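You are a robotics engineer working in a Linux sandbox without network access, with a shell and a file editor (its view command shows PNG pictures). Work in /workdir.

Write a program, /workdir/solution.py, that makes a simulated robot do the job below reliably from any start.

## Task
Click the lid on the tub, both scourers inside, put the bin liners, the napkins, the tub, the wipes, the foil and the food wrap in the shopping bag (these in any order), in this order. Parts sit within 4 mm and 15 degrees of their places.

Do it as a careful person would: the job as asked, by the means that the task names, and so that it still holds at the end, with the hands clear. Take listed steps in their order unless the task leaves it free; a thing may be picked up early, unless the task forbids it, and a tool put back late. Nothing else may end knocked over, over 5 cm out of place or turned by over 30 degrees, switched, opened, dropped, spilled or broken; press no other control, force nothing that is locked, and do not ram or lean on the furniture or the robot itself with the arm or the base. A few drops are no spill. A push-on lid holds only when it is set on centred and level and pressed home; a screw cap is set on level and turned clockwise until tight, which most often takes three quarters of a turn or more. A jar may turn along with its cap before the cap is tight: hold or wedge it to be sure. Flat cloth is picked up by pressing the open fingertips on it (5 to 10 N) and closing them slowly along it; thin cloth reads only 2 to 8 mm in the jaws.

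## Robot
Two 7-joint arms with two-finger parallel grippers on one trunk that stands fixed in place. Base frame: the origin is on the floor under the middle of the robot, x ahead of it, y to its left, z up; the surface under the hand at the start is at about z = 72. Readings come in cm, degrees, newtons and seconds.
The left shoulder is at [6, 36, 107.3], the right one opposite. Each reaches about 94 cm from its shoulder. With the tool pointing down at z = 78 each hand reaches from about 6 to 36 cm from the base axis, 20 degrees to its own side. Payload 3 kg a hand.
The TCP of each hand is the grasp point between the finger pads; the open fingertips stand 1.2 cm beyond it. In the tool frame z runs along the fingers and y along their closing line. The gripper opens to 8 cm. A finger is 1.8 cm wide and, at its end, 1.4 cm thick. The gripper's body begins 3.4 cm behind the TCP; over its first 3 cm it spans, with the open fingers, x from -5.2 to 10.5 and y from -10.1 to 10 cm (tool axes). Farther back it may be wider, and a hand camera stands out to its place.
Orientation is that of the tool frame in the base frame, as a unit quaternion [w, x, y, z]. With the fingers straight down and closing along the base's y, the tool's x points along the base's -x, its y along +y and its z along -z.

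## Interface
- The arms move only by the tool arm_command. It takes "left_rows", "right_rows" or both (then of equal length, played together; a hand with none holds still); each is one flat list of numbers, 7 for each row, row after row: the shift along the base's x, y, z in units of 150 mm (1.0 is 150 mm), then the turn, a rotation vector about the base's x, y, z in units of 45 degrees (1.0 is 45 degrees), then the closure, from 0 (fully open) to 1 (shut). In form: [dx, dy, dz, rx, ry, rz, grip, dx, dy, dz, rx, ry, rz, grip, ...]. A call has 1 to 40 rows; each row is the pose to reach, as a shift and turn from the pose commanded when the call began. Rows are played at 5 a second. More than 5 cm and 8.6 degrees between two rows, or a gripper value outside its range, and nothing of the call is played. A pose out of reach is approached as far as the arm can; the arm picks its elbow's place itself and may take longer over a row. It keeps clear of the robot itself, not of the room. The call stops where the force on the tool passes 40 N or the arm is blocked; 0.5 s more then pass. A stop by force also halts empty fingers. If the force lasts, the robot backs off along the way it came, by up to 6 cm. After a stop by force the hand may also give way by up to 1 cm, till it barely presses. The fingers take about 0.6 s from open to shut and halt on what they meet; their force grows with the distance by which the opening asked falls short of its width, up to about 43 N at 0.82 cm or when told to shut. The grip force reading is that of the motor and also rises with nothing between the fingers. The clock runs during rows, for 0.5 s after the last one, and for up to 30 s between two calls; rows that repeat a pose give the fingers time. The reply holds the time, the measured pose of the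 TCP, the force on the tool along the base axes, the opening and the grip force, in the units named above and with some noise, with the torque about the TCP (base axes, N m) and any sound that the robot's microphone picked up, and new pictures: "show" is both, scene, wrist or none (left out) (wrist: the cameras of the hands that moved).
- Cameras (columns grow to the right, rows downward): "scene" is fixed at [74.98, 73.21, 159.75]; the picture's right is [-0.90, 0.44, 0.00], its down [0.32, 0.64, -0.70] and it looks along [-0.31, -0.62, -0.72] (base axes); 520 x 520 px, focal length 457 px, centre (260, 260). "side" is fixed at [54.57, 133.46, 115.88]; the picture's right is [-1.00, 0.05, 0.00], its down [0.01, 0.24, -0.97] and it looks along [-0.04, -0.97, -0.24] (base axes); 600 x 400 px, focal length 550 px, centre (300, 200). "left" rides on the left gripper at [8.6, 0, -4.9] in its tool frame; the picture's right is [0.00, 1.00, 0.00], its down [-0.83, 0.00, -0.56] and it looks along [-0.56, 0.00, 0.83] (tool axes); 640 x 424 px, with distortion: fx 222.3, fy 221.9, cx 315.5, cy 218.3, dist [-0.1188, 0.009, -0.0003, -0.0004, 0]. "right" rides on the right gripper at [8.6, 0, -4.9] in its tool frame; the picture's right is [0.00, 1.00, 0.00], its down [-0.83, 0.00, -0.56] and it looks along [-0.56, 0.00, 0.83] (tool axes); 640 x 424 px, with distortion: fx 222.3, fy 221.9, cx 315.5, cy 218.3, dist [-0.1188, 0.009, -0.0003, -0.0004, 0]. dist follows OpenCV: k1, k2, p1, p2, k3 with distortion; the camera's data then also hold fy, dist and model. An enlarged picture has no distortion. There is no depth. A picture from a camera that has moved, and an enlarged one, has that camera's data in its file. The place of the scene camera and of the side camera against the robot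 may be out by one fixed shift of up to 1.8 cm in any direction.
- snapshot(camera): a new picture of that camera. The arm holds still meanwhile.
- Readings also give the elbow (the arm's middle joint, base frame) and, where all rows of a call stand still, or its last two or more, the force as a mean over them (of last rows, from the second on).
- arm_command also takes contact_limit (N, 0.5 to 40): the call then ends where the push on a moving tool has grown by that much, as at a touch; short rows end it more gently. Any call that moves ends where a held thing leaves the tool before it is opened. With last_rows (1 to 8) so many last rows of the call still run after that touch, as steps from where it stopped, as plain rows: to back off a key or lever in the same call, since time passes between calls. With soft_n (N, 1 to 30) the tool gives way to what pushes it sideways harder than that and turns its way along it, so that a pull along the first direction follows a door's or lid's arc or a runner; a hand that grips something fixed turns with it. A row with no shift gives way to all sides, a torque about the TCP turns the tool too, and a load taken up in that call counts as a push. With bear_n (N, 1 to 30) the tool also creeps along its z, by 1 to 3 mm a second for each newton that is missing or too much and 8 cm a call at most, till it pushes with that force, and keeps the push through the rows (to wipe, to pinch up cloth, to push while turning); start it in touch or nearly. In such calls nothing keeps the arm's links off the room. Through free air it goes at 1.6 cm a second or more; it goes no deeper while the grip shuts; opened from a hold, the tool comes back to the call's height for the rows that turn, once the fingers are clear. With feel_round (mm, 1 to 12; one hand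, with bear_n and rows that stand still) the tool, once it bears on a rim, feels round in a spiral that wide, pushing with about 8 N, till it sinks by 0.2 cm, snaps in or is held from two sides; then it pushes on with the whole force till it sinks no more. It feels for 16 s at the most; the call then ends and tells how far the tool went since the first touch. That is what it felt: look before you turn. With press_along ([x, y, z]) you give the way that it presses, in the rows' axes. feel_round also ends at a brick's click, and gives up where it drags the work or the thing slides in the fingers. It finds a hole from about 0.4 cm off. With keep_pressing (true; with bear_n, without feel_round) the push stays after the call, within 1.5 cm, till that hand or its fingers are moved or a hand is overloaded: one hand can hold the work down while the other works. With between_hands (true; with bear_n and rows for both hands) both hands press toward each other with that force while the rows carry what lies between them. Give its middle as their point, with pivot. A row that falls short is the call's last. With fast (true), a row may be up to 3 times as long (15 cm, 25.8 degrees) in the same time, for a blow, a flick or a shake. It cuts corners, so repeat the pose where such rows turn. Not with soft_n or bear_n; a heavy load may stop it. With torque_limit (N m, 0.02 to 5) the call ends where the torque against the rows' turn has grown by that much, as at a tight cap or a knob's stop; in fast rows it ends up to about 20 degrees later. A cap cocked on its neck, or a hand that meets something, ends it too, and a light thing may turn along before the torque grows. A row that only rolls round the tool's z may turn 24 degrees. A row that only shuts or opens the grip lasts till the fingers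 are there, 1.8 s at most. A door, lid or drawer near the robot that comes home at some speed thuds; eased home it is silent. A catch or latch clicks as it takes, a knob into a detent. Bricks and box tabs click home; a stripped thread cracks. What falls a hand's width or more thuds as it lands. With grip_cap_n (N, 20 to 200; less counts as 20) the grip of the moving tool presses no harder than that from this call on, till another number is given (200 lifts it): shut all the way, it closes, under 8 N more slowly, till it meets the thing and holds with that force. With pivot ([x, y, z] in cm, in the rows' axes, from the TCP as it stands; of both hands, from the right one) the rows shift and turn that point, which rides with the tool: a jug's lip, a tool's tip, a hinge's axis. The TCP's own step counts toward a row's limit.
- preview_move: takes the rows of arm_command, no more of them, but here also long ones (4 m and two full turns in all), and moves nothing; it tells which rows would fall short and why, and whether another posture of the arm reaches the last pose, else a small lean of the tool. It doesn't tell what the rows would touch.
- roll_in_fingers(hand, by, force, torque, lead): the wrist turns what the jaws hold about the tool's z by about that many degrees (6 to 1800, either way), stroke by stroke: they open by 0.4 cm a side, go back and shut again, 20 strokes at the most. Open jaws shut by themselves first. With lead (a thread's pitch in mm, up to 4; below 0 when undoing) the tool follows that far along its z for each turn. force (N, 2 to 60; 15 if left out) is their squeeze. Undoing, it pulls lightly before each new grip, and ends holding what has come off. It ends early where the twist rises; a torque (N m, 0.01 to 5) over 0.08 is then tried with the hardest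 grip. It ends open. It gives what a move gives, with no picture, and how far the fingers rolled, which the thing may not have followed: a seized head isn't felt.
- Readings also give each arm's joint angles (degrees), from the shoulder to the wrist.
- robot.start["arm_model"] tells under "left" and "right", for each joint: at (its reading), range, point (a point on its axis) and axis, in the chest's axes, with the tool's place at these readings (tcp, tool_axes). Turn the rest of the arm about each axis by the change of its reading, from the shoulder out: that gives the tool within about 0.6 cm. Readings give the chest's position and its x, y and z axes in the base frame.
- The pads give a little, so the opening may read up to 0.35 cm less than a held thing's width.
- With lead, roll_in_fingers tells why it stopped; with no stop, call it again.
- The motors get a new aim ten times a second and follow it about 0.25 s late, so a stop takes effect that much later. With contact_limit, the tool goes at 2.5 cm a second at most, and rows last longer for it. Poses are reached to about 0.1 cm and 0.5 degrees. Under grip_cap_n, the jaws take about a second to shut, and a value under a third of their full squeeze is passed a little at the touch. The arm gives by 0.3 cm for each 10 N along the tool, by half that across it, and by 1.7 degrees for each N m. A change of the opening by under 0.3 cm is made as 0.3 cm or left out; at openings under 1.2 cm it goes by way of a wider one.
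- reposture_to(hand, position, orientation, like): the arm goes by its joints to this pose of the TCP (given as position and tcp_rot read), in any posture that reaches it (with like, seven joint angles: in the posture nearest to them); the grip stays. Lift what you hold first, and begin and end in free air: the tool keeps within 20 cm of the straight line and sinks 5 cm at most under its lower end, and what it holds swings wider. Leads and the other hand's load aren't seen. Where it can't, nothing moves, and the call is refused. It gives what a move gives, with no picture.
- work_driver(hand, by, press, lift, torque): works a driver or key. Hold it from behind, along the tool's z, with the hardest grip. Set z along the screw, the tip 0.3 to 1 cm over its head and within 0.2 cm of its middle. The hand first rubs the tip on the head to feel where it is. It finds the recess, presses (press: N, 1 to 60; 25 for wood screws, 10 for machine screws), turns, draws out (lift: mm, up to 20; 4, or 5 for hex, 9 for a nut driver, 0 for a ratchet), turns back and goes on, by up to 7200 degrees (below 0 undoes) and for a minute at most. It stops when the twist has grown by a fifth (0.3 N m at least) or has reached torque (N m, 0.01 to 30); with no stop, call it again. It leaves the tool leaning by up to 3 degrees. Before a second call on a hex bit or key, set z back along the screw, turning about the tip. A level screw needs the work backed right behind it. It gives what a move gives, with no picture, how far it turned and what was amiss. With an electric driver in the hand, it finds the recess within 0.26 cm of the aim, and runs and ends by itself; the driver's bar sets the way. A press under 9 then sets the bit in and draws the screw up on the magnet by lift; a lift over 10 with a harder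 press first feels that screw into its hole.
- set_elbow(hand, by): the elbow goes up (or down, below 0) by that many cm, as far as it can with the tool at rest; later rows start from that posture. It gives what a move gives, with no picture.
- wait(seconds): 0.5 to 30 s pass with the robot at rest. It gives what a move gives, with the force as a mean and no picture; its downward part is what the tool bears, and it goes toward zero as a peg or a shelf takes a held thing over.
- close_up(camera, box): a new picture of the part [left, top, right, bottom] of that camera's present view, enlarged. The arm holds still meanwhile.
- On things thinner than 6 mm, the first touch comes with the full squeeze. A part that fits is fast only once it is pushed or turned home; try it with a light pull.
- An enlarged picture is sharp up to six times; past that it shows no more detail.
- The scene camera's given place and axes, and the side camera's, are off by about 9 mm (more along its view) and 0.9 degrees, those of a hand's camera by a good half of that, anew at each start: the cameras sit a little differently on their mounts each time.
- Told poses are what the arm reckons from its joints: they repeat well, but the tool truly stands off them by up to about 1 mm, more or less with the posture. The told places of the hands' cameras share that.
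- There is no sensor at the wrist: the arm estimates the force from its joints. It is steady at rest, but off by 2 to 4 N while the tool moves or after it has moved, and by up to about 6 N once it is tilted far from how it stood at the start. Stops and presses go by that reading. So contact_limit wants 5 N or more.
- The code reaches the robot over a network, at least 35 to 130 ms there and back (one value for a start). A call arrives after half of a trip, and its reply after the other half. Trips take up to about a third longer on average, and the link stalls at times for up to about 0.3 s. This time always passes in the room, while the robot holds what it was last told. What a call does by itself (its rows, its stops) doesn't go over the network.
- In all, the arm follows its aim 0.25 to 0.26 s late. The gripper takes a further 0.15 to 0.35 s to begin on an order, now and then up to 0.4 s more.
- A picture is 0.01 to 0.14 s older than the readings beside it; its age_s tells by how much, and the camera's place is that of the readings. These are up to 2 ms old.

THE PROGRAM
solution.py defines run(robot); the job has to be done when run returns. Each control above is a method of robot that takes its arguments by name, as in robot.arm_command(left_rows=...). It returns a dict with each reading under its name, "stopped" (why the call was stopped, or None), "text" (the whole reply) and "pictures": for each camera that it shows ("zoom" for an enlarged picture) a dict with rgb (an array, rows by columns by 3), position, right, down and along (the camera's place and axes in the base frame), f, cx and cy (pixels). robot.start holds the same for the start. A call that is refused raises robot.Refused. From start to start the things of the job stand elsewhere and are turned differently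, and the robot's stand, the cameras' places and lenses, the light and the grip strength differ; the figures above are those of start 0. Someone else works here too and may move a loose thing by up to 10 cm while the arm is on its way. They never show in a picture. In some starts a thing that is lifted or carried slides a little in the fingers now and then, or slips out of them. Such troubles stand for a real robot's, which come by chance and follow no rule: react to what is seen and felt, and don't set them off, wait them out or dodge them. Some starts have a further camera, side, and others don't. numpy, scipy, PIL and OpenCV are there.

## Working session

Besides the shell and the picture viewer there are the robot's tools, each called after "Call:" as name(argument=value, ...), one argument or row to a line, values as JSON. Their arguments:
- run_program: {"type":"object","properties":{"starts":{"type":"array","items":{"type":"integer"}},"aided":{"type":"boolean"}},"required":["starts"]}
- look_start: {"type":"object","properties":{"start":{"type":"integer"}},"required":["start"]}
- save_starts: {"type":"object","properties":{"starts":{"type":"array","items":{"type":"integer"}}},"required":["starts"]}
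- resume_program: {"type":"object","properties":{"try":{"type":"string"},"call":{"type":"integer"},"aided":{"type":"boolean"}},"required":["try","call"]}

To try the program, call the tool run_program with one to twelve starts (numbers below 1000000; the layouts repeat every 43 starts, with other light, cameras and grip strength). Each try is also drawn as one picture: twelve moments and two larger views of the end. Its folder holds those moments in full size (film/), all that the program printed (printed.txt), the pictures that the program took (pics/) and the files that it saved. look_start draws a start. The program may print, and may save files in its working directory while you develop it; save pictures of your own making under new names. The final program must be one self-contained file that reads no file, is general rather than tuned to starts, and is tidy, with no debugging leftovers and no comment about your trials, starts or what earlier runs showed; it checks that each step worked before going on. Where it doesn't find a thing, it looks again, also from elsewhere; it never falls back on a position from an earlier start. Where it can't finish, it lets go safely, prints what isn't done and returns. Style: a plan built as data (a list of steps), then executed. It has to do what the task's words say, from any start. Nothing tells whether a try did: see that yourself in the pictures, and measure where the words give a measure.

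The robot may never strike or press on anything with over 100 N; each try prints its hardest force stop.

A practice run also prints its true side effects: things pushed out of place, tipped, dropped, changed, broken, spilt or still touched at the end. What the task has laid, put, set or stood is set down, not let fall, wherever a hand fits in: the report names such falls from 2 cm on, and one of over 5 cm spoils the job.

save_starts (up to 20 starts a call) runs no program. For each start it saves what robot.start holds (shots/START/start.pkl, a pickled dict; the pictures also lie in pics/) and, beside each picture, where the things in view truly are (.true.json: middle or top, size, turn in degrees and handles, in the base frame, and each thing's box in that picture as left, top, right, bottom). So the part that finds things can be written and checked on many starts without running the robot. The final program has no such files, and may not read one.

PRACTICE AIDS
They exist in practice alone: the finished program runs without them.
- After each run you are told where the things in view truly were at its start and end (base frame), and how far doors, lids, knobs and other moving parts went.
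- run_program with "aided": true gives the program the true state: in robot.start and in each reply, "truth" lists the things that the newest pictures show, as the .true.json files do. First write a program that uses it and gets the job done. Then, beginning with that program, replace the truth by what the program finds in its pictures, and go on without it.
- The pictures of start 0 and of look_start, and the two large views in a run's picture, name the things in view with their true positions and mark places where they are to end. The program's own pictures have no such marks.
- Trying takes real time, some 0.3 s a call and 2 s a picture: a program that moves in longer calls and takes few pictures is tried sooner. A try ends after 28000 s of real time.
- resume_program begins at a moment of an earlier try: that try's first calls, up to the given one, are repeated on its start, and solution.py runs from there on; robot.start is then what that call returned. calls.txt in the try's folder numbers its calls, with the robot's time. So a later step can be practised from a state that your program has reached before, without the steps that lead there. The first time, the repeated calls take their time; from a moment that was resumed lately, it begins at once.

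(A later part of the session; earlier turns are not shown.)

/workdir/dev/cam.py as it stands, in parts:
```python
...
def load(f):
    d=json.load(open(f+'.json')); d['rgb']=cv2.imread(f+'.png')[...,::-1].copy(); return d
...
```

```bash
cd /workdir; ls; ls dev runs; cat dev/base0.py; cat dev/cam.py; cat dev/truths.py
```

```text
dev
pics
runs
shots
solution.py
start0
dev:
base0.py
cam.py
e1.py
e2.py
e3.py
e4.py
e5.py
e6.py
e7.py
feas.py
m.py
mont.py
truths.py

runs:
003_start8
004_start8
005_start8
006_start0
006_start2
006_start3
007_start0
007_start2
007_start8
008_start0
009_start0
009_start10
009_start11
009_start13
009_start14
009_start16
009_start17
009_start19
009_start22
009_start24
009_start27
009_start6
import numpy as np, cv2, pickle, time
from scipy.spatial.transform import Rotation as Rot

def quat_R(q): return Rot.from_quat([q[1],q[2],q[3],q[0]]).as_matrix()
def R_quat(R):
    q=Rot.from_matrix(R).as_quat(); return [q[3],q[0],q[1],q[2]]
DOWN=np.diag([-1.,1,-1])
def rz(a): return Rot.from_euler('z',a,degrees=True).as_matrix()
def rv(v): return Rot.from_rotvec(np.array(v,float),degrees=True).as_matrix()
def down(yaw): return rz(yaw)@DOWN
class B:
    def __init__(s,robot):
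        s.r=robot; s.last=robot.start; s.g={h:(0. if robot.start[h+'_grip_width']>7.8 else 1.) for h in('left','right')}; s.n=0
    def pose(s,h): return np.array(s.last[h+'_position'],float),quat_R(s.last[h+'_tcp_rot'])
    def rows(s,h,wps,g,step=4.5,ang=8.):
        p0,R0=s.pose(h); rows=[]; p,R=p0,R0
        for (q,Q) in wps:
            q=p if q is None else np.array(q,float); Q=R if Q is None else Q
            w=Rot.from_matrix(Q@R.T).as_rotvec(degrees=True)
            n=max(1,int(np.ceil(max(np.linalg.norm(q-p)/step,np.linalg.norm(w)/ang))))
            for i in range(1,n+1):
                pi=p+(q-p)*i/n; Ri=rv(w*i/n)@R
                rows.append([*((pi-p0)/15),*(Rot.from_matrix(Ri@R0.T).as_rotvec(degrees=True)/45),g])
            p,R=q,Q
        return rows
    def move(s,h,p=None,R=None,g=None,step=4.5,ang=8.,hold=1,**k):
        if g is not None: s.g[h]=g
        rows=s.rows(h,[(p,R)],s.g[h],step,ang)
        rows+= [rows[-1]]*hold
        if len(rows)>40:
            s.last=s.r.arm_command(**{h+'_rows':[float(x) for r in rows[:36] for x in r]},**k)
            if not s.last['stopped']: return s.move(h,p,R,g,step,ang,hold,**k)
        else:
            s.last=s.r.arm_command(**{h+'_rows':[float(x) for r in rows for x in r]},**k)
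        if s.last["stopped"] or "reach" in s.last["text"] or getattr(s,"verbose",0): s.rep(h,p)
        return s.last
    def rep(s,h,p=None):
        l=s.last
        extra=[x for x in l['text'].split('\n') if not x.startswith(('left_','right_','time','chest'))]
        print(f"t={l['time']} {h} at {l[h+'_position']} F{l[h+'_contact_force']} w{l[h+'_grip_width']}", *[e[:150] for e in extra if not e.startswith(("truth","stops so")) and "joints allow" not in e])
    def snap(s,cam,box=None):
        r=s.r.snapshot(camera=cam) if box is None else s.r.close_up(camera=cam,box=[int(b) for b in box])
        return r
    def path(s,h,wps,step=4.5,ang=8.,hold=1,**k):
        rows=s.rows(h,wps,s.g[h],step,ang); rows+=[rows[-1]]*hold
        s.last=s.r.arm_command(**{h+'_rows':[float(x) for r in rows for x in r]},**k)
        if s.last["stopped"] or "reach" in s.last["text"] or getattr(s,"verbose",0): s.rep(h,wps[-1][0])
        return s.last
    def zoom_at(s,cam,P,half):
        d=s.r.start['pictures'][cam]; q=np.array(P)-d['position']; z=q@d['along']
        u=d['cx']+d['f']*(q@d['right'])/z; v=d['cy']+d['f']*(q@d['down'])/z; r=d['f']*half/z
        H,W=d['rgb'].shape[:2]
        return s.snap(cam,[max(0,u-r),max(0,v-r),min(W,u+r),min(H,v+r)])
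STARTS= {0: [48.1, 19.05, 116.5], 1: [58.79, 17.61, 112.61], 2: [52.63, 30.38, 119.27], 3: [58.6, 19.96, 112.16], 4: [45.15, 36.99, 120.13], 5: [64.09, 15.31, 119.67], 6: [52.36, 25.89, 115.6], 7: [59.55, 27.58, 118.16], 8: [52.53, 35.5, 121.51], 9: [56.06, 30.63, 120.7], 10: [41.01, 54.88, 120.1], 11: [60.41, 22.86, 113.28], 12: [47.58, 23.0, 121.59], 13: [65.25, 21.45, 114.27], 14: [48.86, 20.56, 113.33], 15: [60.96, 29.4, 112.78], 16: [48.43, -2.64, 116.43], 17: [33.16, -5.36, 116.15], 18: [48.11, 27.68, 117.55], 19: [52.41, 20.81, 121.52], 20: [48.81, 24.27, 116.5], 21: [56.41, 25.14, 120.58], 22: [56.21, 29.25, 111.21], 23: [52.39, 16.62, 119.64], 24: [61.1, 33.38, 113.21], 25: [54.85, 28.99, 116.49], 26: [58.01, 11.53, 117.63], 27: [48.52, 1.79, 113.99], 28: [47.89, 23.68, 111.03], 29: [52.25, 31.58, 117.89]}
def which(robot): return min(STARTS,key=lambda s:np.abs(np.array(STARTS[s])-robot.start['left_position']).sum())
import json,numpy as np,cv2
def load(f):
    d=json.load(open(f+'.json')); d['rgb']=cv2.imread(f+'.png')[...,::-1].copy(); return d
def ray(d,u,v):
    x=np.array([[[(u-d['cx'])/d['f'],(v-d['cy'])/d.get('fy',d['f'])]]],float)
    if 'dist' in d: x=cv2.undistortPointsIter(x,np.eye(3),np.array(d['dist'],float),None,None,(3,50,1e-9))
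    x=x.ravel(); r=np.array(d['right'])*x[0]+np.array(d['down'])*x[1]+np.array(d['along'])
    return np.array(d['position']),r/np.linalg.norm(r)
def atz(d,u,v,z):
    o,r=ray(d,u,v); return (o+r*(z-o[2])/r[2]).round(2)
def tri(*a):
    A=np.zeros((3,3));b=np.zeros(3)
    for d,u,v in a:
        o,r=ray(d,u,v); M=np.eye(3)-np.outer(r,r); A+=M;b+=M@o
    return np.linalg.solve(A,b).round(2)
import json,glob,pickle,os
import numpy as np
def truth(s):
    T={}
    for c in ['scene','left','right','side']:
        try: d=json.load(open(f'/workdir/shots/{s}/pics/000_{c}.true.json'))
        except: continue
        for t in d['things']:
            k=t['name']+(str(t['centre']) if 'scour' in t['name'] else '')
            T[k]=t
    return list(T.values())
if __name__=='__main__':
  for s in range(30):
    T=truth(s)
    st=pickle.load(open(f'shots/{s}/start.pkl','rb'))
    b=[t for t in T if t['name']=='shopping bag'][0]
    o=np.array(b['centre'][:2])-[2.4,-4]
    print(s,'side' in st['pictures'],o.round(1),b['centre'][2],b['top_z'],' '.join(f"{t['name'][:5].strip() if t['name']!='tub lid' else 'lid'}({t['centre'][0]-o[0]:.0f},{t['centre'][1]-o[1]:.0f},{t['yaw']:.0f})" for t in sorted(T,key=lambda t:t['name']) if 'yaw' in t), len(T), set((t['name'],tuple(t['size'])) for t in T if 'size' in t)-set((t['name'],tuple(t['size'])) for t in truth(0) if 'size' in t))
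```

```bash
cd /workdir; cat dev/feas.py; cat dev/e7.py; cat dev/m.py
```

```text
import numpy as np, pickle
from truths import truth
from scipy.spatial.transform import Rotation as Rot
DOWN=np.diag([-1.,1,-1])
def rz(a): return Rot.from_euler('z',a,degrees=True).as_matrix()
def rv(v): return Rot.from_rotvec(np.array(v,float),degrees=True).as_matrix()
def grid(x,y,z,s=1.3):
    g=np.array(np.meshgrid(*[np.linspace(a,b,max(2,int(np.ceil((b-a)/s))+1)) for a,b in (x,y,z)])).reshape(3,-1).T
    on=np.zeros(len(g),bool)
    for i,(a,b) in enumerate((x,y,z)): on|=(g[:,i]==a)|(g[:,i]==b)
    return g[on]
BODY=np.vstack([grid((-2,2),(-10.1,10.1),(-6,-3.4),2),grid((-2.8,2.8),(-10,10),(-11,-6),2.5),grid((-5.2,-3),(-1.8,1.8),(-9,-5),2),grid((7.3,10.5),(-1.3,1.3),(-8,-4.3),2),grid((-4,4),(-4,4),(-26,-11),3)])
FING=np.vstack([grid((-.9,.9),(4,5.4),(-.5,1.2)),grid((-1,1),(5,6.5),(-3.4,-.5))]); FING=np.vstack([FING,FING*[1,-1,1]])
def dist(P,box):
    c,yaw,h=box; q=np.abs((P-c)@rz(yaw))-h
    return (np.linalg.norm(np.maximum(q,0),axis=-1)+np.minimum(q.max(-1),0)).min()
def wrist(p,R,sh):
    f=p-21.04*R[:,2]-sh; e=f-R[:,2]*(f@R[:,2]); e/=np.linalg.norm(e); return np.linalg.norm(f-8.8*e)
SH={'L':np.array([6,36,107.3]),'R':np.array([6,-36,107.3])}
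for s in range(30):
    T=truth(s); b=[t for t in T if t['name']=='shopping bag'][0]; bc=np.array([b['centre'][0]-.7,b['centre'][1],72])
    bag=[(bc+[0,0,9],0,np.array([11.5,16,9])),]; hd=[(bc+[18,0,16],0,np.array([6.5,7.2,2.5]))]
    wall=[(bc+[48.5,0,0],0,np.array([10,200,5])),(bc+[54,0,0],0,np.array([10,200,100]))]
    th=[]
    for t in T:
        if 'yaw' not in t: continue
        sz=np.array(t['size']); yaw=t['yaw']
        if t['name'] in('wipes','food wrap'): sz=sz[[1,0,2]]; yaw+=90
        if t['name']=='bin liners': sz=sz[[2,0,1]]; yaw+=LOFF if (LOFF:=90) else 0
        th.append((t['name'],np.array(t['centre']),yaw,sz/2))
    out=[]
    for nm,c,yaw,h in th:
        best=None; others=[(c2,y2,h2) for n2,c2,y2,h2 in th if c2 is not c]
        for pitch,roll,skew in sorted([(p,r,k) for p in (0,-15,15,-30,30,-45,45) for r in (0,-12,12,-24,24) for k in (0,-12,12,-24,24)],key=lambda a:abs(a[0])+2*abs(a[1])+1.5*abs(a[2])):
          for fl in ((0,180) if nm!='steel scourer' else range(0,360,30)):
            for d in ([0] if nm=='steel scourer' else [0,-.5*h[0],.5*h[0]]):
                R=rz(yaw+fl+skew)@rv([roll,0,0])@rv([0,pitch,0])@DOWN
                p=c+rz(yaw)[:,0]*d; p[2]=max(73.7,72+2*h[2]-1.2)
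                w=min((wrist(p,R,sh) for sh in SH.values() if wrist(p,R,sh)>18),default=99)
                if w>70: continue
                B=BODY@R.T+p; F=FING@R.T+p
                if B[:,2].min()<72.4 or dist(B,(c,yaw,h))<0.2: continue
                cb=min(dist(np.vstack([B+[0,0,k] for k in (0,6,12)]+[F]),o) for o in bag+wall)
                if cb<0.5: continue
                co=min(dist(np.vstack([B,F]),o) for o in others)
                if co<0.2: continue
                ch=dist(np.vstack([B+[0,0,k] for k in (0,4,8,12)]),hd[0])
                if best is None or ch>best[-1]: best=(pitch,roll,skew,round(float(d)),round(w),round(ch,1))
          if best: break
        if best is None or any(best[:3]) or best[-1]<0: out.append(f'{nm}:{best}')
    print(s,out,'bag',[round(wrist(bc+[0,0,3],DOWN,sh)) for sh in SH.values()])
def run(robot):
    b=B(robot); S=which(robot)
    T={t['name']:t for t in robot.start['truth']}
    c=np.array(T['shopping bag']['centre']); x0=c[0]-11.7; y0=c[1]
    def bag():
        r=b.zoom_at('scene',[x0+8,y0,88],26); 
        print([ (t['centre'],np.array(t['corners'])[:,0].min()-x0,t['top_z']) for t in r['truth'] if t['name']=='shopping bag'])
    def tr(h,nm):
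        r=b.snap(h); print([(t['name'],t['centre'],t.get('yaw'),t.get('tilt')) for t in r['truth'] if t['name'] in (nm,'shopping bag')])
    P=lambda a,y=0: rv([0,a,0])@down(y)
    if S in (0,6,13,14,24,19,10):
        h='right' if S!=10 else 'left'
        if S!=10: b.move('left',[40,50,115],down(0))
        x,y,z,g,R0,R1,end={0:(14.3,0,87,0,P(20),P(20),(-11,88)),6:(11.5,4.3,88,.35,P(20),P(20),(-9.5,88)),13:(14.3,0,87,0,P(0),P(-20),(-11,88)),
          14:(15,0,87.5,.3,P(12,90),P(0,90),(-11,88)),24:(15,0,87,.3,P(20,90),P(45,0),(-11,88)),19:(12.0,0,85.8,.9,P(40),P(40),(-11,88)),10:(14.3,0,87,0,P(20),P(45),(-11,88))}[S]
        from scipy.spatial.transform import Slerp
        sl=Slerp([0,1],Rot.from_matrix([R0,R1])); I=lambda t: sl(t).as_matrix(); k=1 if S!=6 else .87
        if S==19:
            b.move(h,[x0+17.5,y0,100],P(0),g=g); b.move(h,[x0+17.5,y0,88],P(0),step=2); b.move(h,[x0+15.5,y0,86],P(25),step=2); b.move(h,[x0+13.5,y0,86.5],P(35),step=2); b.move(h,[x0+11,y0,90],R0,step=2)
        else:
            b.move(h,[x0+x,y0+y,100],R0,g=g); b.move(h,[x0+x,y0+y,z],R0,step=2.5); b.move(h,g=1.,hold=5); b.rep(h)
        b.path(h,[([x0+10*k,y0+y,93],I(.1)),([x0+4*k,y0+y,90+7.5*k],I(.3)),([x0-2,y0+y,90+8*k],I(.5)),([x0-7*k,y0+y,90+5*k],I(.75)),([x0-10*k,y0+y,91],R1),([x0+end[0],y0+y,end[1]],R1)],step=2)
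        bag()
        b.move(h,g=0.,hold=5); b.move(h,[x0-9,y0,104],step=2); robot.wait(seconds=4); bag()
    else:
        nm,h={16:('bin liners','right'),17:('tub','right'),27:('tub','right'),11:('napkins','right'),22:('napkins','right')}[S]
        b.move('left',[40,50,115],down(0))
        t=T[nm]; p=np.array(t['centre']); top=t['foot_top_z'][1]; yaw=t['yaw']+(90 if nm=='bin liners' else 0)
        n=rz(yaw)[:,1]; n=n*np.sign(n[:2]@(p-c)[:2]); a=np.degrees(np.arctan2(n[1],n[0])); print(n,a)
        # camera away from the bag, or towards it
        Y=a+180; Y=(Y+100)%360-100
        R=rz(Y)@rv([0,-25,0])@DOWN
        if S in (16,27):
            q=p-n*(3.0 if S==16 else 3.5); q[2]=(76.5 if S==16 else 74.4)
            b.move(h,q+[0,0,26]+n*3,down(Y/2),g=.4); b.move(h,q+[0,0,26]+n*3,R); b.move(h,q+[0,0,5]+n*1); b.move(h,q,step=.5,contact_limit=8); b.rep(h)
            b.zoom_at('scene',p,18)
            b.move(h,q+n*7,step=.6,contact_limit=10); b.rep(h)
        else:
            q=p.copy(); q[2]=top+1.6+(-1.2 if nm=='tub' else 0)
            b.move(h,q+[0,0,26]+n*2,down(Y/2),g=.57); b.move(h,q+[0,0,26]+n*2,R); b.move(h,q+[0,0,3]); b.move(h,q-[0,0,1],step=.25,contact_limit=5); b.rep(h)
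            b.zoom_at('scene',p,18)
            q=b.pose(h)[0]; b.move(h,q+n*7,step=.6,bear_n=4 if S==11 else 6,press_along=[0,0,-1]); b.rep(h)
        b.move(h,b.pose(h)[0]+[0,0,12]); tr(h,nm); b.zoom_at('scene',p,18)
import cv2,numpy as np,sys
# m.py out ncols scale files...
out=sys.argv[1]; n=int(sys.argv[2]); sc=float(sys.argv[3])
ims=[cv2.imread(f) for f in sys.argv[4:]]
H=max(i.shape[0] for i in ims); W=max(i.shape[1] for i in ims)
L=[]
for f,i in zip(sys.argv[4:],ims):
    c=np.zeros((H,W,3),np.uint8); c[:i.shape[0],:i.shape[1]]=i
    c=cv2.resize(c,None,fx=sc,fy=sc,interpolation=cv2.INTER_AREA if sc<1 else cv2.INTER_CUBIC)
    cv2.putText(c,f.split('/')[-1][:-4],(3,14),0,0.5,(0,255,255),1); L.append(c)
while len(L)%n: L.append(L[0]*0)
cv2.imwrite(out,np.vstack([np.hstack(L[i:i+n]) for i in range(0,len(L),n)]))
```

View /workdir/start0/pics/000_scene.png

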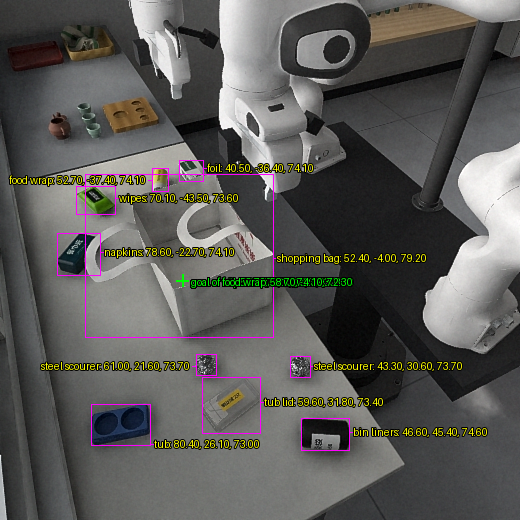

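```bash
cd /workdir; cat shots/0/pics/000_scene.true.json | python3 -m json.tool | tr -d ' \n' | head -c 4000; echo; python3 dev/truths.py | cut -c1-260; python3 -c "
import pickle
s=pickle.load(open('shots/0/start.pkl','rb'))
print(s.keys()); print(s['arm_model']); print({k:v for k,v in s['pictures']['left'].items() if k!='rgb'})"
```

```text
{"time_s":0.0,"things":[{"name":"tub","centre":[80.4,26.1,73.0],"size":[10.8,5.8,2.1],"yaw":-14.0,"tilt":0,"foot_top_z":[72.0,74.1],"box":[91,404,150,445]},{"name":"steelscourer","centre":[61.0,21.6,73.7],"size":[4.2,4.2,3.4],"yaw":110.0,"tilt":0,"foot_top_z":[72.0,75.4],"box":[196,354,216,375]},{"name":"steelscourer","centre":[43.3,30.6,73.7],"size":[4.2,4.2,3.4],"yaw":65.0,"tilt":0,"foot_top_z":[72.0,75.4],"box":[290,356,310,377]},{"name":"tublid","centre":[59.6,31.8,73.4],"size":[10.8,5.8,2.9],"yaw":-167.0,"tilt":0,"foot_top_z":[72.0,74.9],"box":[202,377,260,433]},{"name":"binliners","centre":[46.6,45.4,74.6],"size":[5.2,5.2,8.5],"yaw":151.0,"tilt":90,"foot_top_z":[72.0,77.2],"box":[301,418,349,450]},{"name":"shoppingbag","centre":[52.4,-4.0,79.2],"corners":[[40.7,12.0,72.0],[40.7,-20.0,72.0],[76.0,-9.0,87.2],[75.6,1.2,86.4]],"top_z":90.0,"box":[85,174,273,337]},{"name":"napkins","centre":[78.6,-22.7,74.1],"size":[11.0,5.6,4.2],"yaw":-133.0,"tilt":0,"foot_top_z":[72.0,76.2],"box":[57,233,100,275]},{"name":"wipes","centre":[70.1,-43.5,73.6],"size":[5.9,12.7,3.3],"yaw":-162.0,"tilt":0,"foot_top_z":[72.0,75.3],"box":[76,186,115,214]},{"name":"foil","centre":[40.5,-36.4,74.1],"size":[21.5,4.2,4.2],"yaw":93.0,"tilt":0,"foot_top_z":[72.0,76.2],"box":[179,160,203,181]},{"name":"foodwrap","centre":[52.7,-37.4,74.1],"size":[4.2,21.0,4.2],"yaw":159.0,"tilt":0,"foot_top_z":[72.0,76.2],"box":[152,168,168,191]}]}
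0 True [50.  0.] 79.2 90.0 bin l(-3,45,151) foil(-10,-36,93) food(3,-37,159) napki(29,-23,-133) steel(11,22,110) steel(-7,31,65) tub(30,26,-14) lid(10,32,-167) wipes(20,-44,-162) 10 set()
1 True [ 40. -10.] 79.2 90.0 bin l(15,33,106) foil(-8,-34,-88) food(-0,-38,171) napki(21,-25,3) steel(-10,37,105) steel(27,9,5) tub(-4,23,-100) lid(2,45,-46) wipes(14,-47,76) 10 set()
2 True [60. 10.] 79.2 90.0 bin l(29,10,162) foil(-9,-36,-80) food(3,-32,176) napki(25,-33,36) steel(-4,42,-117) steel(-6,27,-57) tub(10,26,23) lid(13,38,-12) wipes(24,-44,-95) 10 set()
3 True [45. -5.] 79.2 90.0 bin l(27,12,-115) foil(-8,-35,-81) food(1,-31,-180) napki(20,-16,-85) steel(11,42,162) steel(33,29,59) tub(9,26,-43) lid(-5,39,-147) wipes(24,-43,65) 10 set()
4 True [60. 10.] 79.2 90.0 bin l(29,21,-171) foil(-9,-44,-91) food(-2,-40,1) napki(10,-32,-71) steel(-10,31,81) steel(3,22,46) tub(-4,41,-84) lid(15,28,140) wipes(22,-32,168) 10 set()
5 True [ 45. -15.] 79.2 90.0 bin l(16,36,100) foil(-8,-32,95) food(3,-32,-176) napki(34,-26,-5) steel(-5,36,-36) steel(-3,18,129) tub(10,23,171) lid(26,16,-81) wipes(20,-54,-122) 10 set()
6 True [50.  0.] 79.2 90.0 bin l(29,16,157) foil(-8,-32,-100) food(1,-34,179) napki(22,-30,-130) steel(-0,42,87) steel(-9,21,-34) tub(11,36,-105) lid(3,21,94) wipes(19,-47,-128) 10 set()
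7 True [45. -5.] 79.2 90.0 bin l(25,15,49) foil(-8,-34,-92) food(1,-36,2) napki(27,-21,104) steel(-6,46,142) steel(7,24,-32) tub(-5,22,133) lid(19,29,-30) wipes(12,-45,-111) 10 set()
8 True [45.  5.] 79.2 90.0 bin l(19,36,-56) foil(-9,-45,-85) food(-1,-34,-177) napki(29,-19,51) steel(16,18,29) steel(-12,38,-146) tub(-1,24,-180) lid(5,36,-89) wipes(11,-42,-34) 10 set()
9 True [60. 10.] 79.2 90.0 bin l(2,45,70) foil(2,-29,1) food(8,-51,98) napki(29,-24,-95) steel(-10,25,117) steel(13,25,67) tub(-1,25,86) lid(19,14,144) wipes(7,-40,85) 10 set()
10 True [40. 40.] 79.2 90.0 bin l(22,38,129) foil(-8,-36,-91) food(4,-39,-1) napki(26,-33,78) steel(11,33,163) steel(1,17,24) tub(-1,26,-15) lid(23,8,69) wipes(14,-33,171) 10 set()
11 True [ 40. -10.] 79.2 90.0 bin l(12,18,161) foil(-8,-47,85) food(0,-33,169) napki(18,-18,-96) steel(-2,44,-141) steel(-6,35,-17) tub(-4,26,-168) lid(21,36,-79) wipes(30,-39,159) 10 set()
12 True [60.  0.] 79.2 90.0 bin l(20,18,107) foil(-7,-41,-95) food(0,-41,-174) napki(25,-24,144) steel(-9,34,61) steel(-8,20,50) tub(9,23,-108) lid(4,38,-130) wipes(24,-51,31) 10 set()
13 True [50.  0.] 79.2 90.0 bin l(25,20,-157) foil(-8,-40,-93) food(2,-40,-167) napki(18,-33,-118) steel(-8,16,20) steel(6,40,-85) tub(6,20,-29) lid(-5,34,-9) wipes(15,-49,130) 10 set()
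14 True [50.  0.] 79.2 90.0 bin l(-2,22,-2) foil(-7,-40,-81) food(1,-38,-180) napki(22,-22,-153) steel(-1,32,-153) steel(-10,16,147) tub(20,9,56) lid(19,25,-34) wipes(19,-40,156) 10 set()
15 True [60.  0.] 79.2 90.0 bin l(2,20,-36) foil(-9,-36,-97) food(-0,-32,178) napki(25,-22,40) steel(15,24,7) steel(-9,22,28) tub(8,36,-47) lid(-5,36,0) wipes(31,-38,77) 10 set()
16 True [ 45.1 -25. ] 79.2 90.0 bin l(1,17,-85) foil(-8,-45,-77) food(1,-35,178) napki(14,-27,38) steel(28,22,98) steel(10,19,-105) tub(9,34,-77) lid(-4,37,-25) wipes(12,-42,-67) 10 set()
17 True [ 40. -40.] 79.2 90.0 bin l(21,28,-65) foil(-8,-43,90) food(-2,-33,-178) napki(20,-19,86) steel(-9,19,47) steel(-3,30,-94) tub(2,17,10) lid(16,39,-158) wipes(16,-48,146) 10 set()
18 True [45.  5.] 79.2 90.0 bin l(3,45,-109) foil(-5,-37,-84) food(4,-32,7) napki(22,-18,151) steel(1,35,-108) steel(2,19,115) tub(16,33,3) lid(23,11,-17) wipes(18,-45,-93) 10 set()
19 True [55.  5.] 79.2 90.0 bin l(31,28,126) foil(-2,-39,75) food(24,-47,26) napki(25,-23,35) steel(-1,24,88) steel(-9,21,134) tub(13,22,23) lid(2,35,141) wipes(8,-44,1) 10 set()
20 True [40.  0.] 79.2 90.0 bin l(28,15,36) foil(-6,-40,-95) food(1,-36,179) napki(23,-22,-98) steel(9,36,-24) steel(-6,35,113) tub(12,21,18) lid(-9,22,-104) wipes(9,-49,-176) 10 set()
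21 True [45.  5.] 79.2 90.0 bin l(23,25,-114) foil(-6,-35,-87) food(0,-33,179) napki(28,-20,-153) steel(-7,31,53) steel(2,17,-112) tub(18,10,81) lid(6,37,-163) wipes(10,-48,-175) 10 set()
22 True [40.  0.] 79.2 90.0 bin l(23,13,153) foil(-8,-41,94) food(2,-39,179) napki(13,-24,8) steel(17,30,-77) steel(-8,35,72) tub(-4,22,-102) lid(8,27,-110) wipes(27,-41,-176) 10 set()
23 True [45. -5.] 79.2 90.0 bin l(24,6,-28) foil(-9,-32,-92) food(-1,-36,-172) napki(18,-27,-144) steel(-12,35,38) steel(0,31,-34) tub(16,19,13) lid(17,37,-145) wipes(16,-48,-8) 10 set()
24 True [50.  0.] 79.2 90.0 bin l(25,16,-142) foil(-7,-33,-89) food(1,-36,176) napki(22,-29,126) steel(17,27,-32) steel(-14,17,-53) tub(6,23,-16) lid(10,45,52) wipes(34,-37,168) 10 set()
25 True [45.  5.] 79.2 90.0 bin l(20,36,13) foil(-7,-39,-97) food(6,-33,170) napki(28,-26,73) steel(10,39,-59) steel(-3,30,-22) tub(8,26,177) lid(29,9,97) wipes(14,-53,83) 10 set()
26 True [ 60. -10.] 79.2 90.0 bin l(22,37,168) foil(-7,-37,87) food(1,-39,178) napki(24,-24,35) steel(-8,18,-42) steel(18,20,57) tub(5,22,31) lid(4,38,179) wipes(18,-44,61) 10 set()
27 True [ 45.1 -25. ] 79.2 90.0 bin l(34,14,-62) foil(-8,-38,85) food(0,-38,-176) napki(34,-15,33) steel(18,27,56) steel(-10,31,170) tub(3,17,-165) lid(-0,34,79) wipes(14,-41,95) 10 set()
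28 True [45.  5.] 79.2 90.0 bin l(6,42,30) foil(-9,-32,-87) food(-0,-39,176) napki(21,-20,-171) steel(18,39,170) steel(-0,17,40) tub(19,19,80) lid(2,28,-4) wipes(18,-42,-36) 10 set()
29 True [50. 10.] 79.2 90.0 bin l(-5,37,144) foil(-9,-32,79) food(2,-37,-178) napki(12,-36,-128) steel(11,38,-36) steel(1,18,-69) tub(26,26,65) lid(21,8,-80) wipes(14,-52,85) 10 set()
dict_keys(['stopped', 'text', 'time', 'left_position', 'left_tcp_rot', 'left_contact_force', 'left_torque', 'left_grip_width', 'left_finger_force', 'left_joint angles', 'left_elbow', 'right_position', 'right_tcp_rot', 'right_contact_force', 'right_torque', 'right_grip_width', 'right_finger_force', 'right_joint angles', 'right_elbow', 'chest position', 'chest axes', 'pictures', 'arm_model'])
{'left': {'at': [12.78, -19.37, 8.02, 125.13, 2.76, 74.12, 19.63], 'range': [[-164.0, 164.0], [-99.0, 99.0], [-164.0, 164.0], [6.0, 174.0], [-164.0, 164.0], [-33.0, 179.0], [-209.0, 119.0]], 'point': [[6.0, 36.0, 0.0], [6.0, 36.0, 0.0], [-4.22, 38.32, 29.81], [3.04, 35.49, 32.52], [39.82, 21.97, 29.91], [39.82, 21.97, 29.91], [48.11, 19.02, 19.21]], 'axis': [[0.0, 0.0, -1.0], [0.2213, 0.9752, 0.0], [0.3235, -0.0734, -0.9434], [0.3475, 0.9365, 0.0463], [-0.9059, 0.3226, 0.2742], [0.3355, 0.9421, 0.0], [0.0005, -0.0002, 1.0]], 'slides': [False, False, False, False, False, False, False], 'tcp': [48.1, 19.03, 9.21], 'tool_axes': [[-1.0, -0.0006, 0.0005], [-0.0006, 1.0, 0.0002], [-0.0005, 0.0002, -1.0]]}, 'right': {'at': [16.21, -12.41, 7.68, 117.08, 1.7, 75.26, 23.23], 'range': [[-164.0, 164.0], [-99.0, 99.0], [-164.0, 164.0], [6.0, 174.0], [-164.0, 164.0], [-33.0, 179.0], [-209.0, 119.0]], 'point': [[6.0, -36.0, 0.0], [6.0, -36.0, 0.0], [-0.52, -37.9, 30.86], [6.84, -34.61, 32.62], [42.78, -18.87, 30.8], [42.78, -18.87, 30.8],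 [50.86, -15.4, 20.09]], 'axis': [[0.0, 0.0, 1.0], [-0.2792, 0.9602, 0.0], [-0.2063, -0.06, 0.9767], [-0.4021, 0.9151, -0.0287], [0.8882, 0.3822, -0.2551], [-0.3953, 0.9185, 0.0], [-0.0006, -0.0003, -1.0]], 'slides': [False, False, False, False, False, False, False], 'tcp': [50.85, -15.4, 10.09], 'tool_axes': [[-1.0, -0.0009, 0.0006], [-0.0009, 1.0, -0.0003], [-0.0006, -0.0003, -1.0]]}}
{'position': array([ 39.51,  19.06, 121.27]), 'right': array([-2.2e-03,  1.0e+00, -6.0e-04]), 'down': array([0.827 , 0.0022, 0.5621]), 'along': array([ 5.621e-01,  8.000e-04, -8.270e-01]), 'f': 222.3, 'cx': 315.5, 'cy': 218.3, 'fy': 221.9, 'dist': array([-0.1188,  0.009 , -0.0003, -0.0004,  0.    ]), 'model': 'radial', 'age_s': 0.035}
```

```bash
cd /workdir; ls runs/008_start0/pics | head -50; cat runs/008_start0/printed.txt | head -30; cat dev/e6.py
```

```text
000_left.json
000_left.png
000_right.json
000_right.png
000_scene.json
000_scene.png
000_side.json
000_side.png
003_zoom.json
003_zoom.png
007_zoom.json
007_zoom.png
011_zoom.json
011_zoom.png
015_zoom.json
015_zoom.png
017_zoom.json
017_zoom.png
[ 54.57 133.46 115.88] [-0.0443 -0.9688 -0.2437]
[np.float64(54.57), np.float64(40.0), np.float64(93.88)] -92.61812157458259
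t=3.4 left to None at [54.59, 39.91, 93.86] F[-0.8, 0.4, -0.1] w8.0 ff0.1 stop=None
t=7.5 left to None at [54.57, 39.95, 93.88] F[-1.1, -0.4, -0.1] w8.0 ff0.1 stop=None
t=11.8 left to None at [54.56, 39.92, 93.86] F[-1.1, -0.9, -1.2] w8.0 ff0.1 stop=None
def run(robot):
    b=B(robot)
    d=robot.start['pictures']['side']; print(d['position'],d['along'])
    sgn=np.sign(d['position'][1])
    h='left' if sgn>0 else 'right'
    P=[d['position'][0],sgn*40,d['position'][2]-22]
    a=np.degrees(np.arctan2(d['along'][1],d['along'][0]))
    print(P,a)
    for y in [0,-90*sgn,-180*sgn]:
        b.move(h,P,down(y*0.5));b.move(h,P,down(y)); b.zoom_at('side',np.array(P)+[0,0,11],19); b.rep(h)
    b.move(h,P,down(-90*sgn))
    b.move(h,[50,sgn*35,105],down(0)); b.snap(h,[120,100,520,365])
    b.move(h,[70,sgn*35,90],down(0)); b.snap(h,[120,100,520,365])
```

```bash
cd /workdir; python3 dev/m.py /tmp/a.png 2 1 shots/0/pics/000_left.png shots/0/pics/000_right.png shots/17/pics/000_left.png shots/9/pics/000_right.png
```

```text
(no output)
```

View /tmp/a.png

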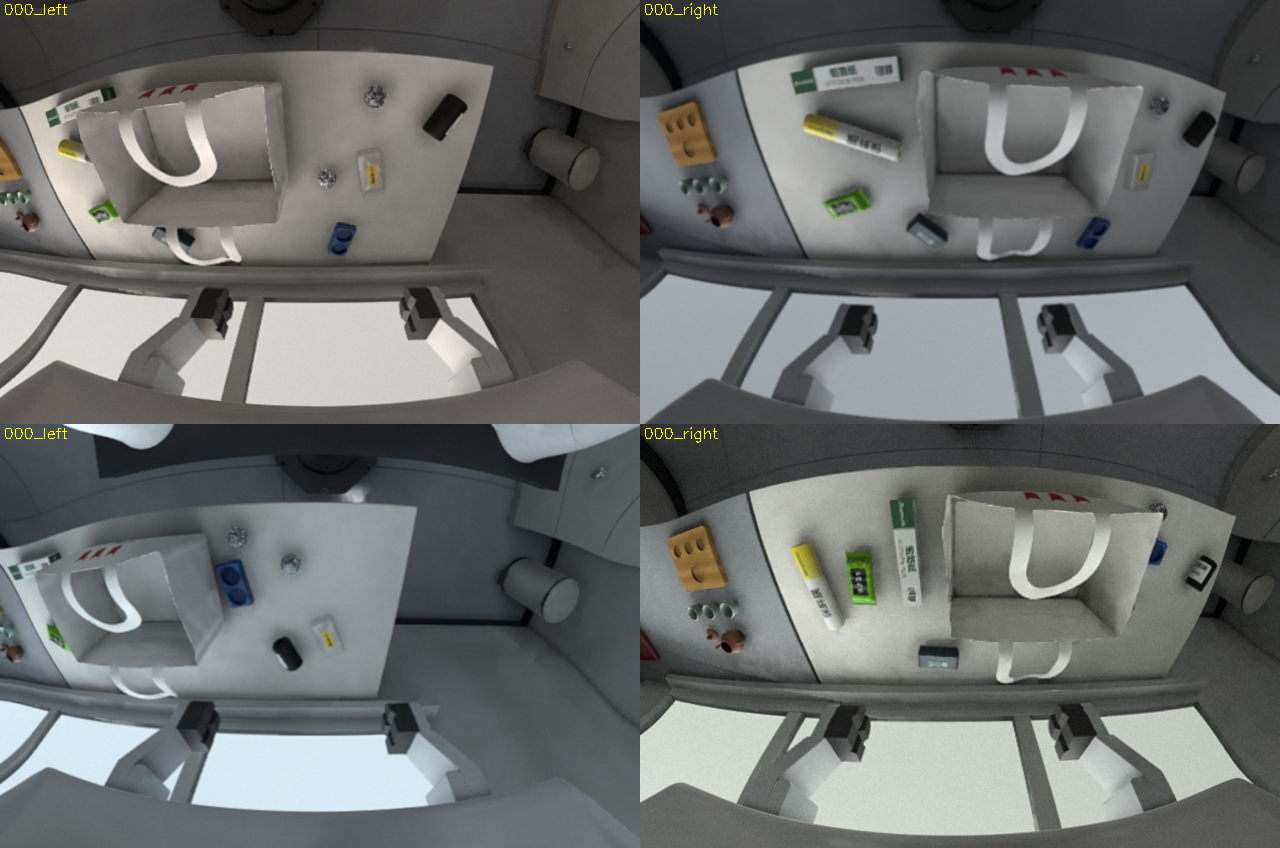

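```bash
cd /workdir; python3 dev/m.py /tmp/a.png 2 1 runs/008_start0/pics/003_zoom.png runs/008_start0/pics/007_zoom.png runs/008_start0/pics/015_zoom.png runs/008_start0/pics/017_zoom.png; cat runs/008_start0/pics/007_zoom.json; cat runs/008_start0/pics/015_zoom.json; cat runs/008_start0/calls.txt
```

```text
{"position": [54.57, 133.46, 115.88], "right": [-0.999, 0.0457, 0.0], "down": [0.0111, 0.2435, -0.9698], "along": [-0.0443, -0.9688, -0.2437], "f": 981.2, "cx": 346.4, "cy": 328.6, "age_s": 0.018}{"position": [41.39, 35.05, 109.73], "right": [-0.0026, 1.0, 0.0002], "down": [0.8256, 0.002, 0.5642], "along": [0.5642, 0.0016, -0.8256], "f": 285.6, "cx": 308.5, "cy": 183.9, "age_s": 0.022}1 2.4 s arm_command
2 3.4 s arm_command
3 3.5 s close_up
4 5.5 s arm_command
5 7.5 s arm_command
6 7.6 s close_up
7 8.6 s arm_command
8 11.8 s arm_command
9 11.9 s close_up
10 15.1 s arm_command
11 18.3 s arm_command
12 18.4 s close_up
13 20.4 s arm_command
14 20.5 s close_up
```

View /tmp/a.png

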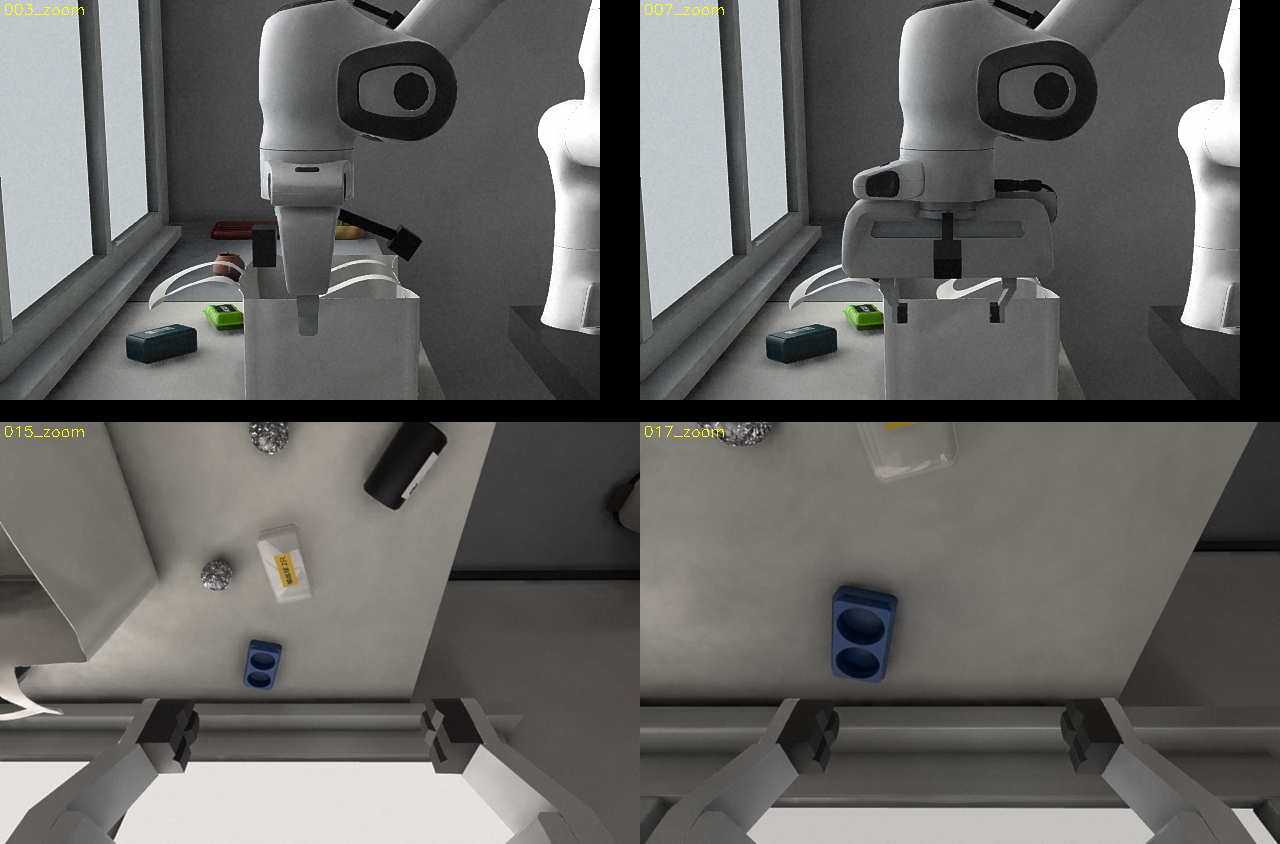

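```bash
cd /workdir; python3 -c "
import cv2
a=cv2.imread('runs/008_start0/pics/007_zoom.png')[255:340,230:400]
cv2.imwrite('/tmp/a.png',cv2.resize(a,None,fx=7,fy=7,interpolation=cv2.INTER_CUBIC))"; cat dev/e5.py | head -60
```

```text
def wrap(a,c,per=180): return (a-c+per/2)%per-per/2+c
def run(robot):
    b=B(robot)
    TT=robot.start['truth']
    T={t['name']:t for t in TT}
    c=np.array(T['shopping bag']['centre'])
    var={(47,1):0,(52,-4):1,(62,6):2}[(round(c[0]),round(c[1]))]
    h='left'
    def tr(names):
        r=b.snap(h); print('   ',[(t['name'],t['centre'],t['yaw'],t['tilt']) for t in r['truth'] if t['name'] in names])
    tub=np.array(T['tub']['centre']); ty=wrap(T['tub']['yaw'],-10); ax=rz(ty)[:,0]
    r=robot.preview_move(left_rows=[0,0,-2,0,0,2,0, 4,0,-2,0,0,4,0]); print({k:v for k,v in r.items() if k!='truth'})
    for i,s in enumerate([t for t in TT if t['name']=='steel scourer']):
        p=np.array(s['centre']); y=90 if p[1]<c[1]+27 else 0
        y=-y
        b.move(h,[p[0],p[1],98],down(y),g=0); b.move(h,[p[0],p[1],80],down(y));  b.move(h,[p[0],p[1],[74.4,74.0,74.8][var]],step=2)
        b.move(h,g=1,hold=7,grip_cap_n=20); b.rep(h)
        b.move(h,[p[0],p[1],96]); b.rep(h); tr(['steel scourer'])
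        q=tub+ax*2.38*(1 if i else -1)
        b.move(h,[q[0],q[1],96],down(ty)); b.move(h,[q[0],q[1],78])
        b.move(h,[q[0],q[1],74.4],step=1,contact_limit=6); b.rep(h); tr(['steel scourer','tub'])
        b.move(h,g=0.3,hold=5);b.move(h,[q[0],q[1],82]); tr(['steel scourer','tub']);  b.move(h,[q[0],q[1],96])
    p=np.array(T['tub lid']['centre']); y=wrap(T['tub lid']['yaw'],-10)
    b.move(h,[p[0],p[1],96],down(y),g=0); b.move(h,[p[0],p[1],80]);  b.move(h,[p[0],p[1],74.2],step=2)
    b.move(h,g=1,hold=7,grip_cap_n=20); b.rep(h)
    b.move(h,[p[0],p[1],96]); b.rep(h); tr(['tub lid'])
    q=tub+ax*[0,0.15,0.3][var]
    b.move(h,[q[0],q[1],96],down(ty)); b.move(h,[q[0],q[1],79]); tr(['tub lid','tub'])
    b.move(h,[q[0],q[1],74.4],step=0.5,contact_limit=8); b.rep(h); tr(['tub lid','tub'])
    b.move(h,[q[0],q[1],74.0],step=0.3,contact_limit=30); b.rep(h); tr(['tub lid','tub'])
    b.move(h,g=0.,hold=5); b.move(h,[q[0],q[1],82]); tr(['tub lid','tub'])
    b.move(h,g=0.9,hold=5); b.move(h,[q[0],q[1],76],step=0.5,contact_limit=38); b.rep(h)
    b.move(h,[q[0],q[1],82],g=0); tr(['tub lid','tub','steel scourer'])
    b.snap(h,[200,130,430,330])
    b.zoom_at('scene',tub,9);b.zoom_at('side',tub,9)
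```

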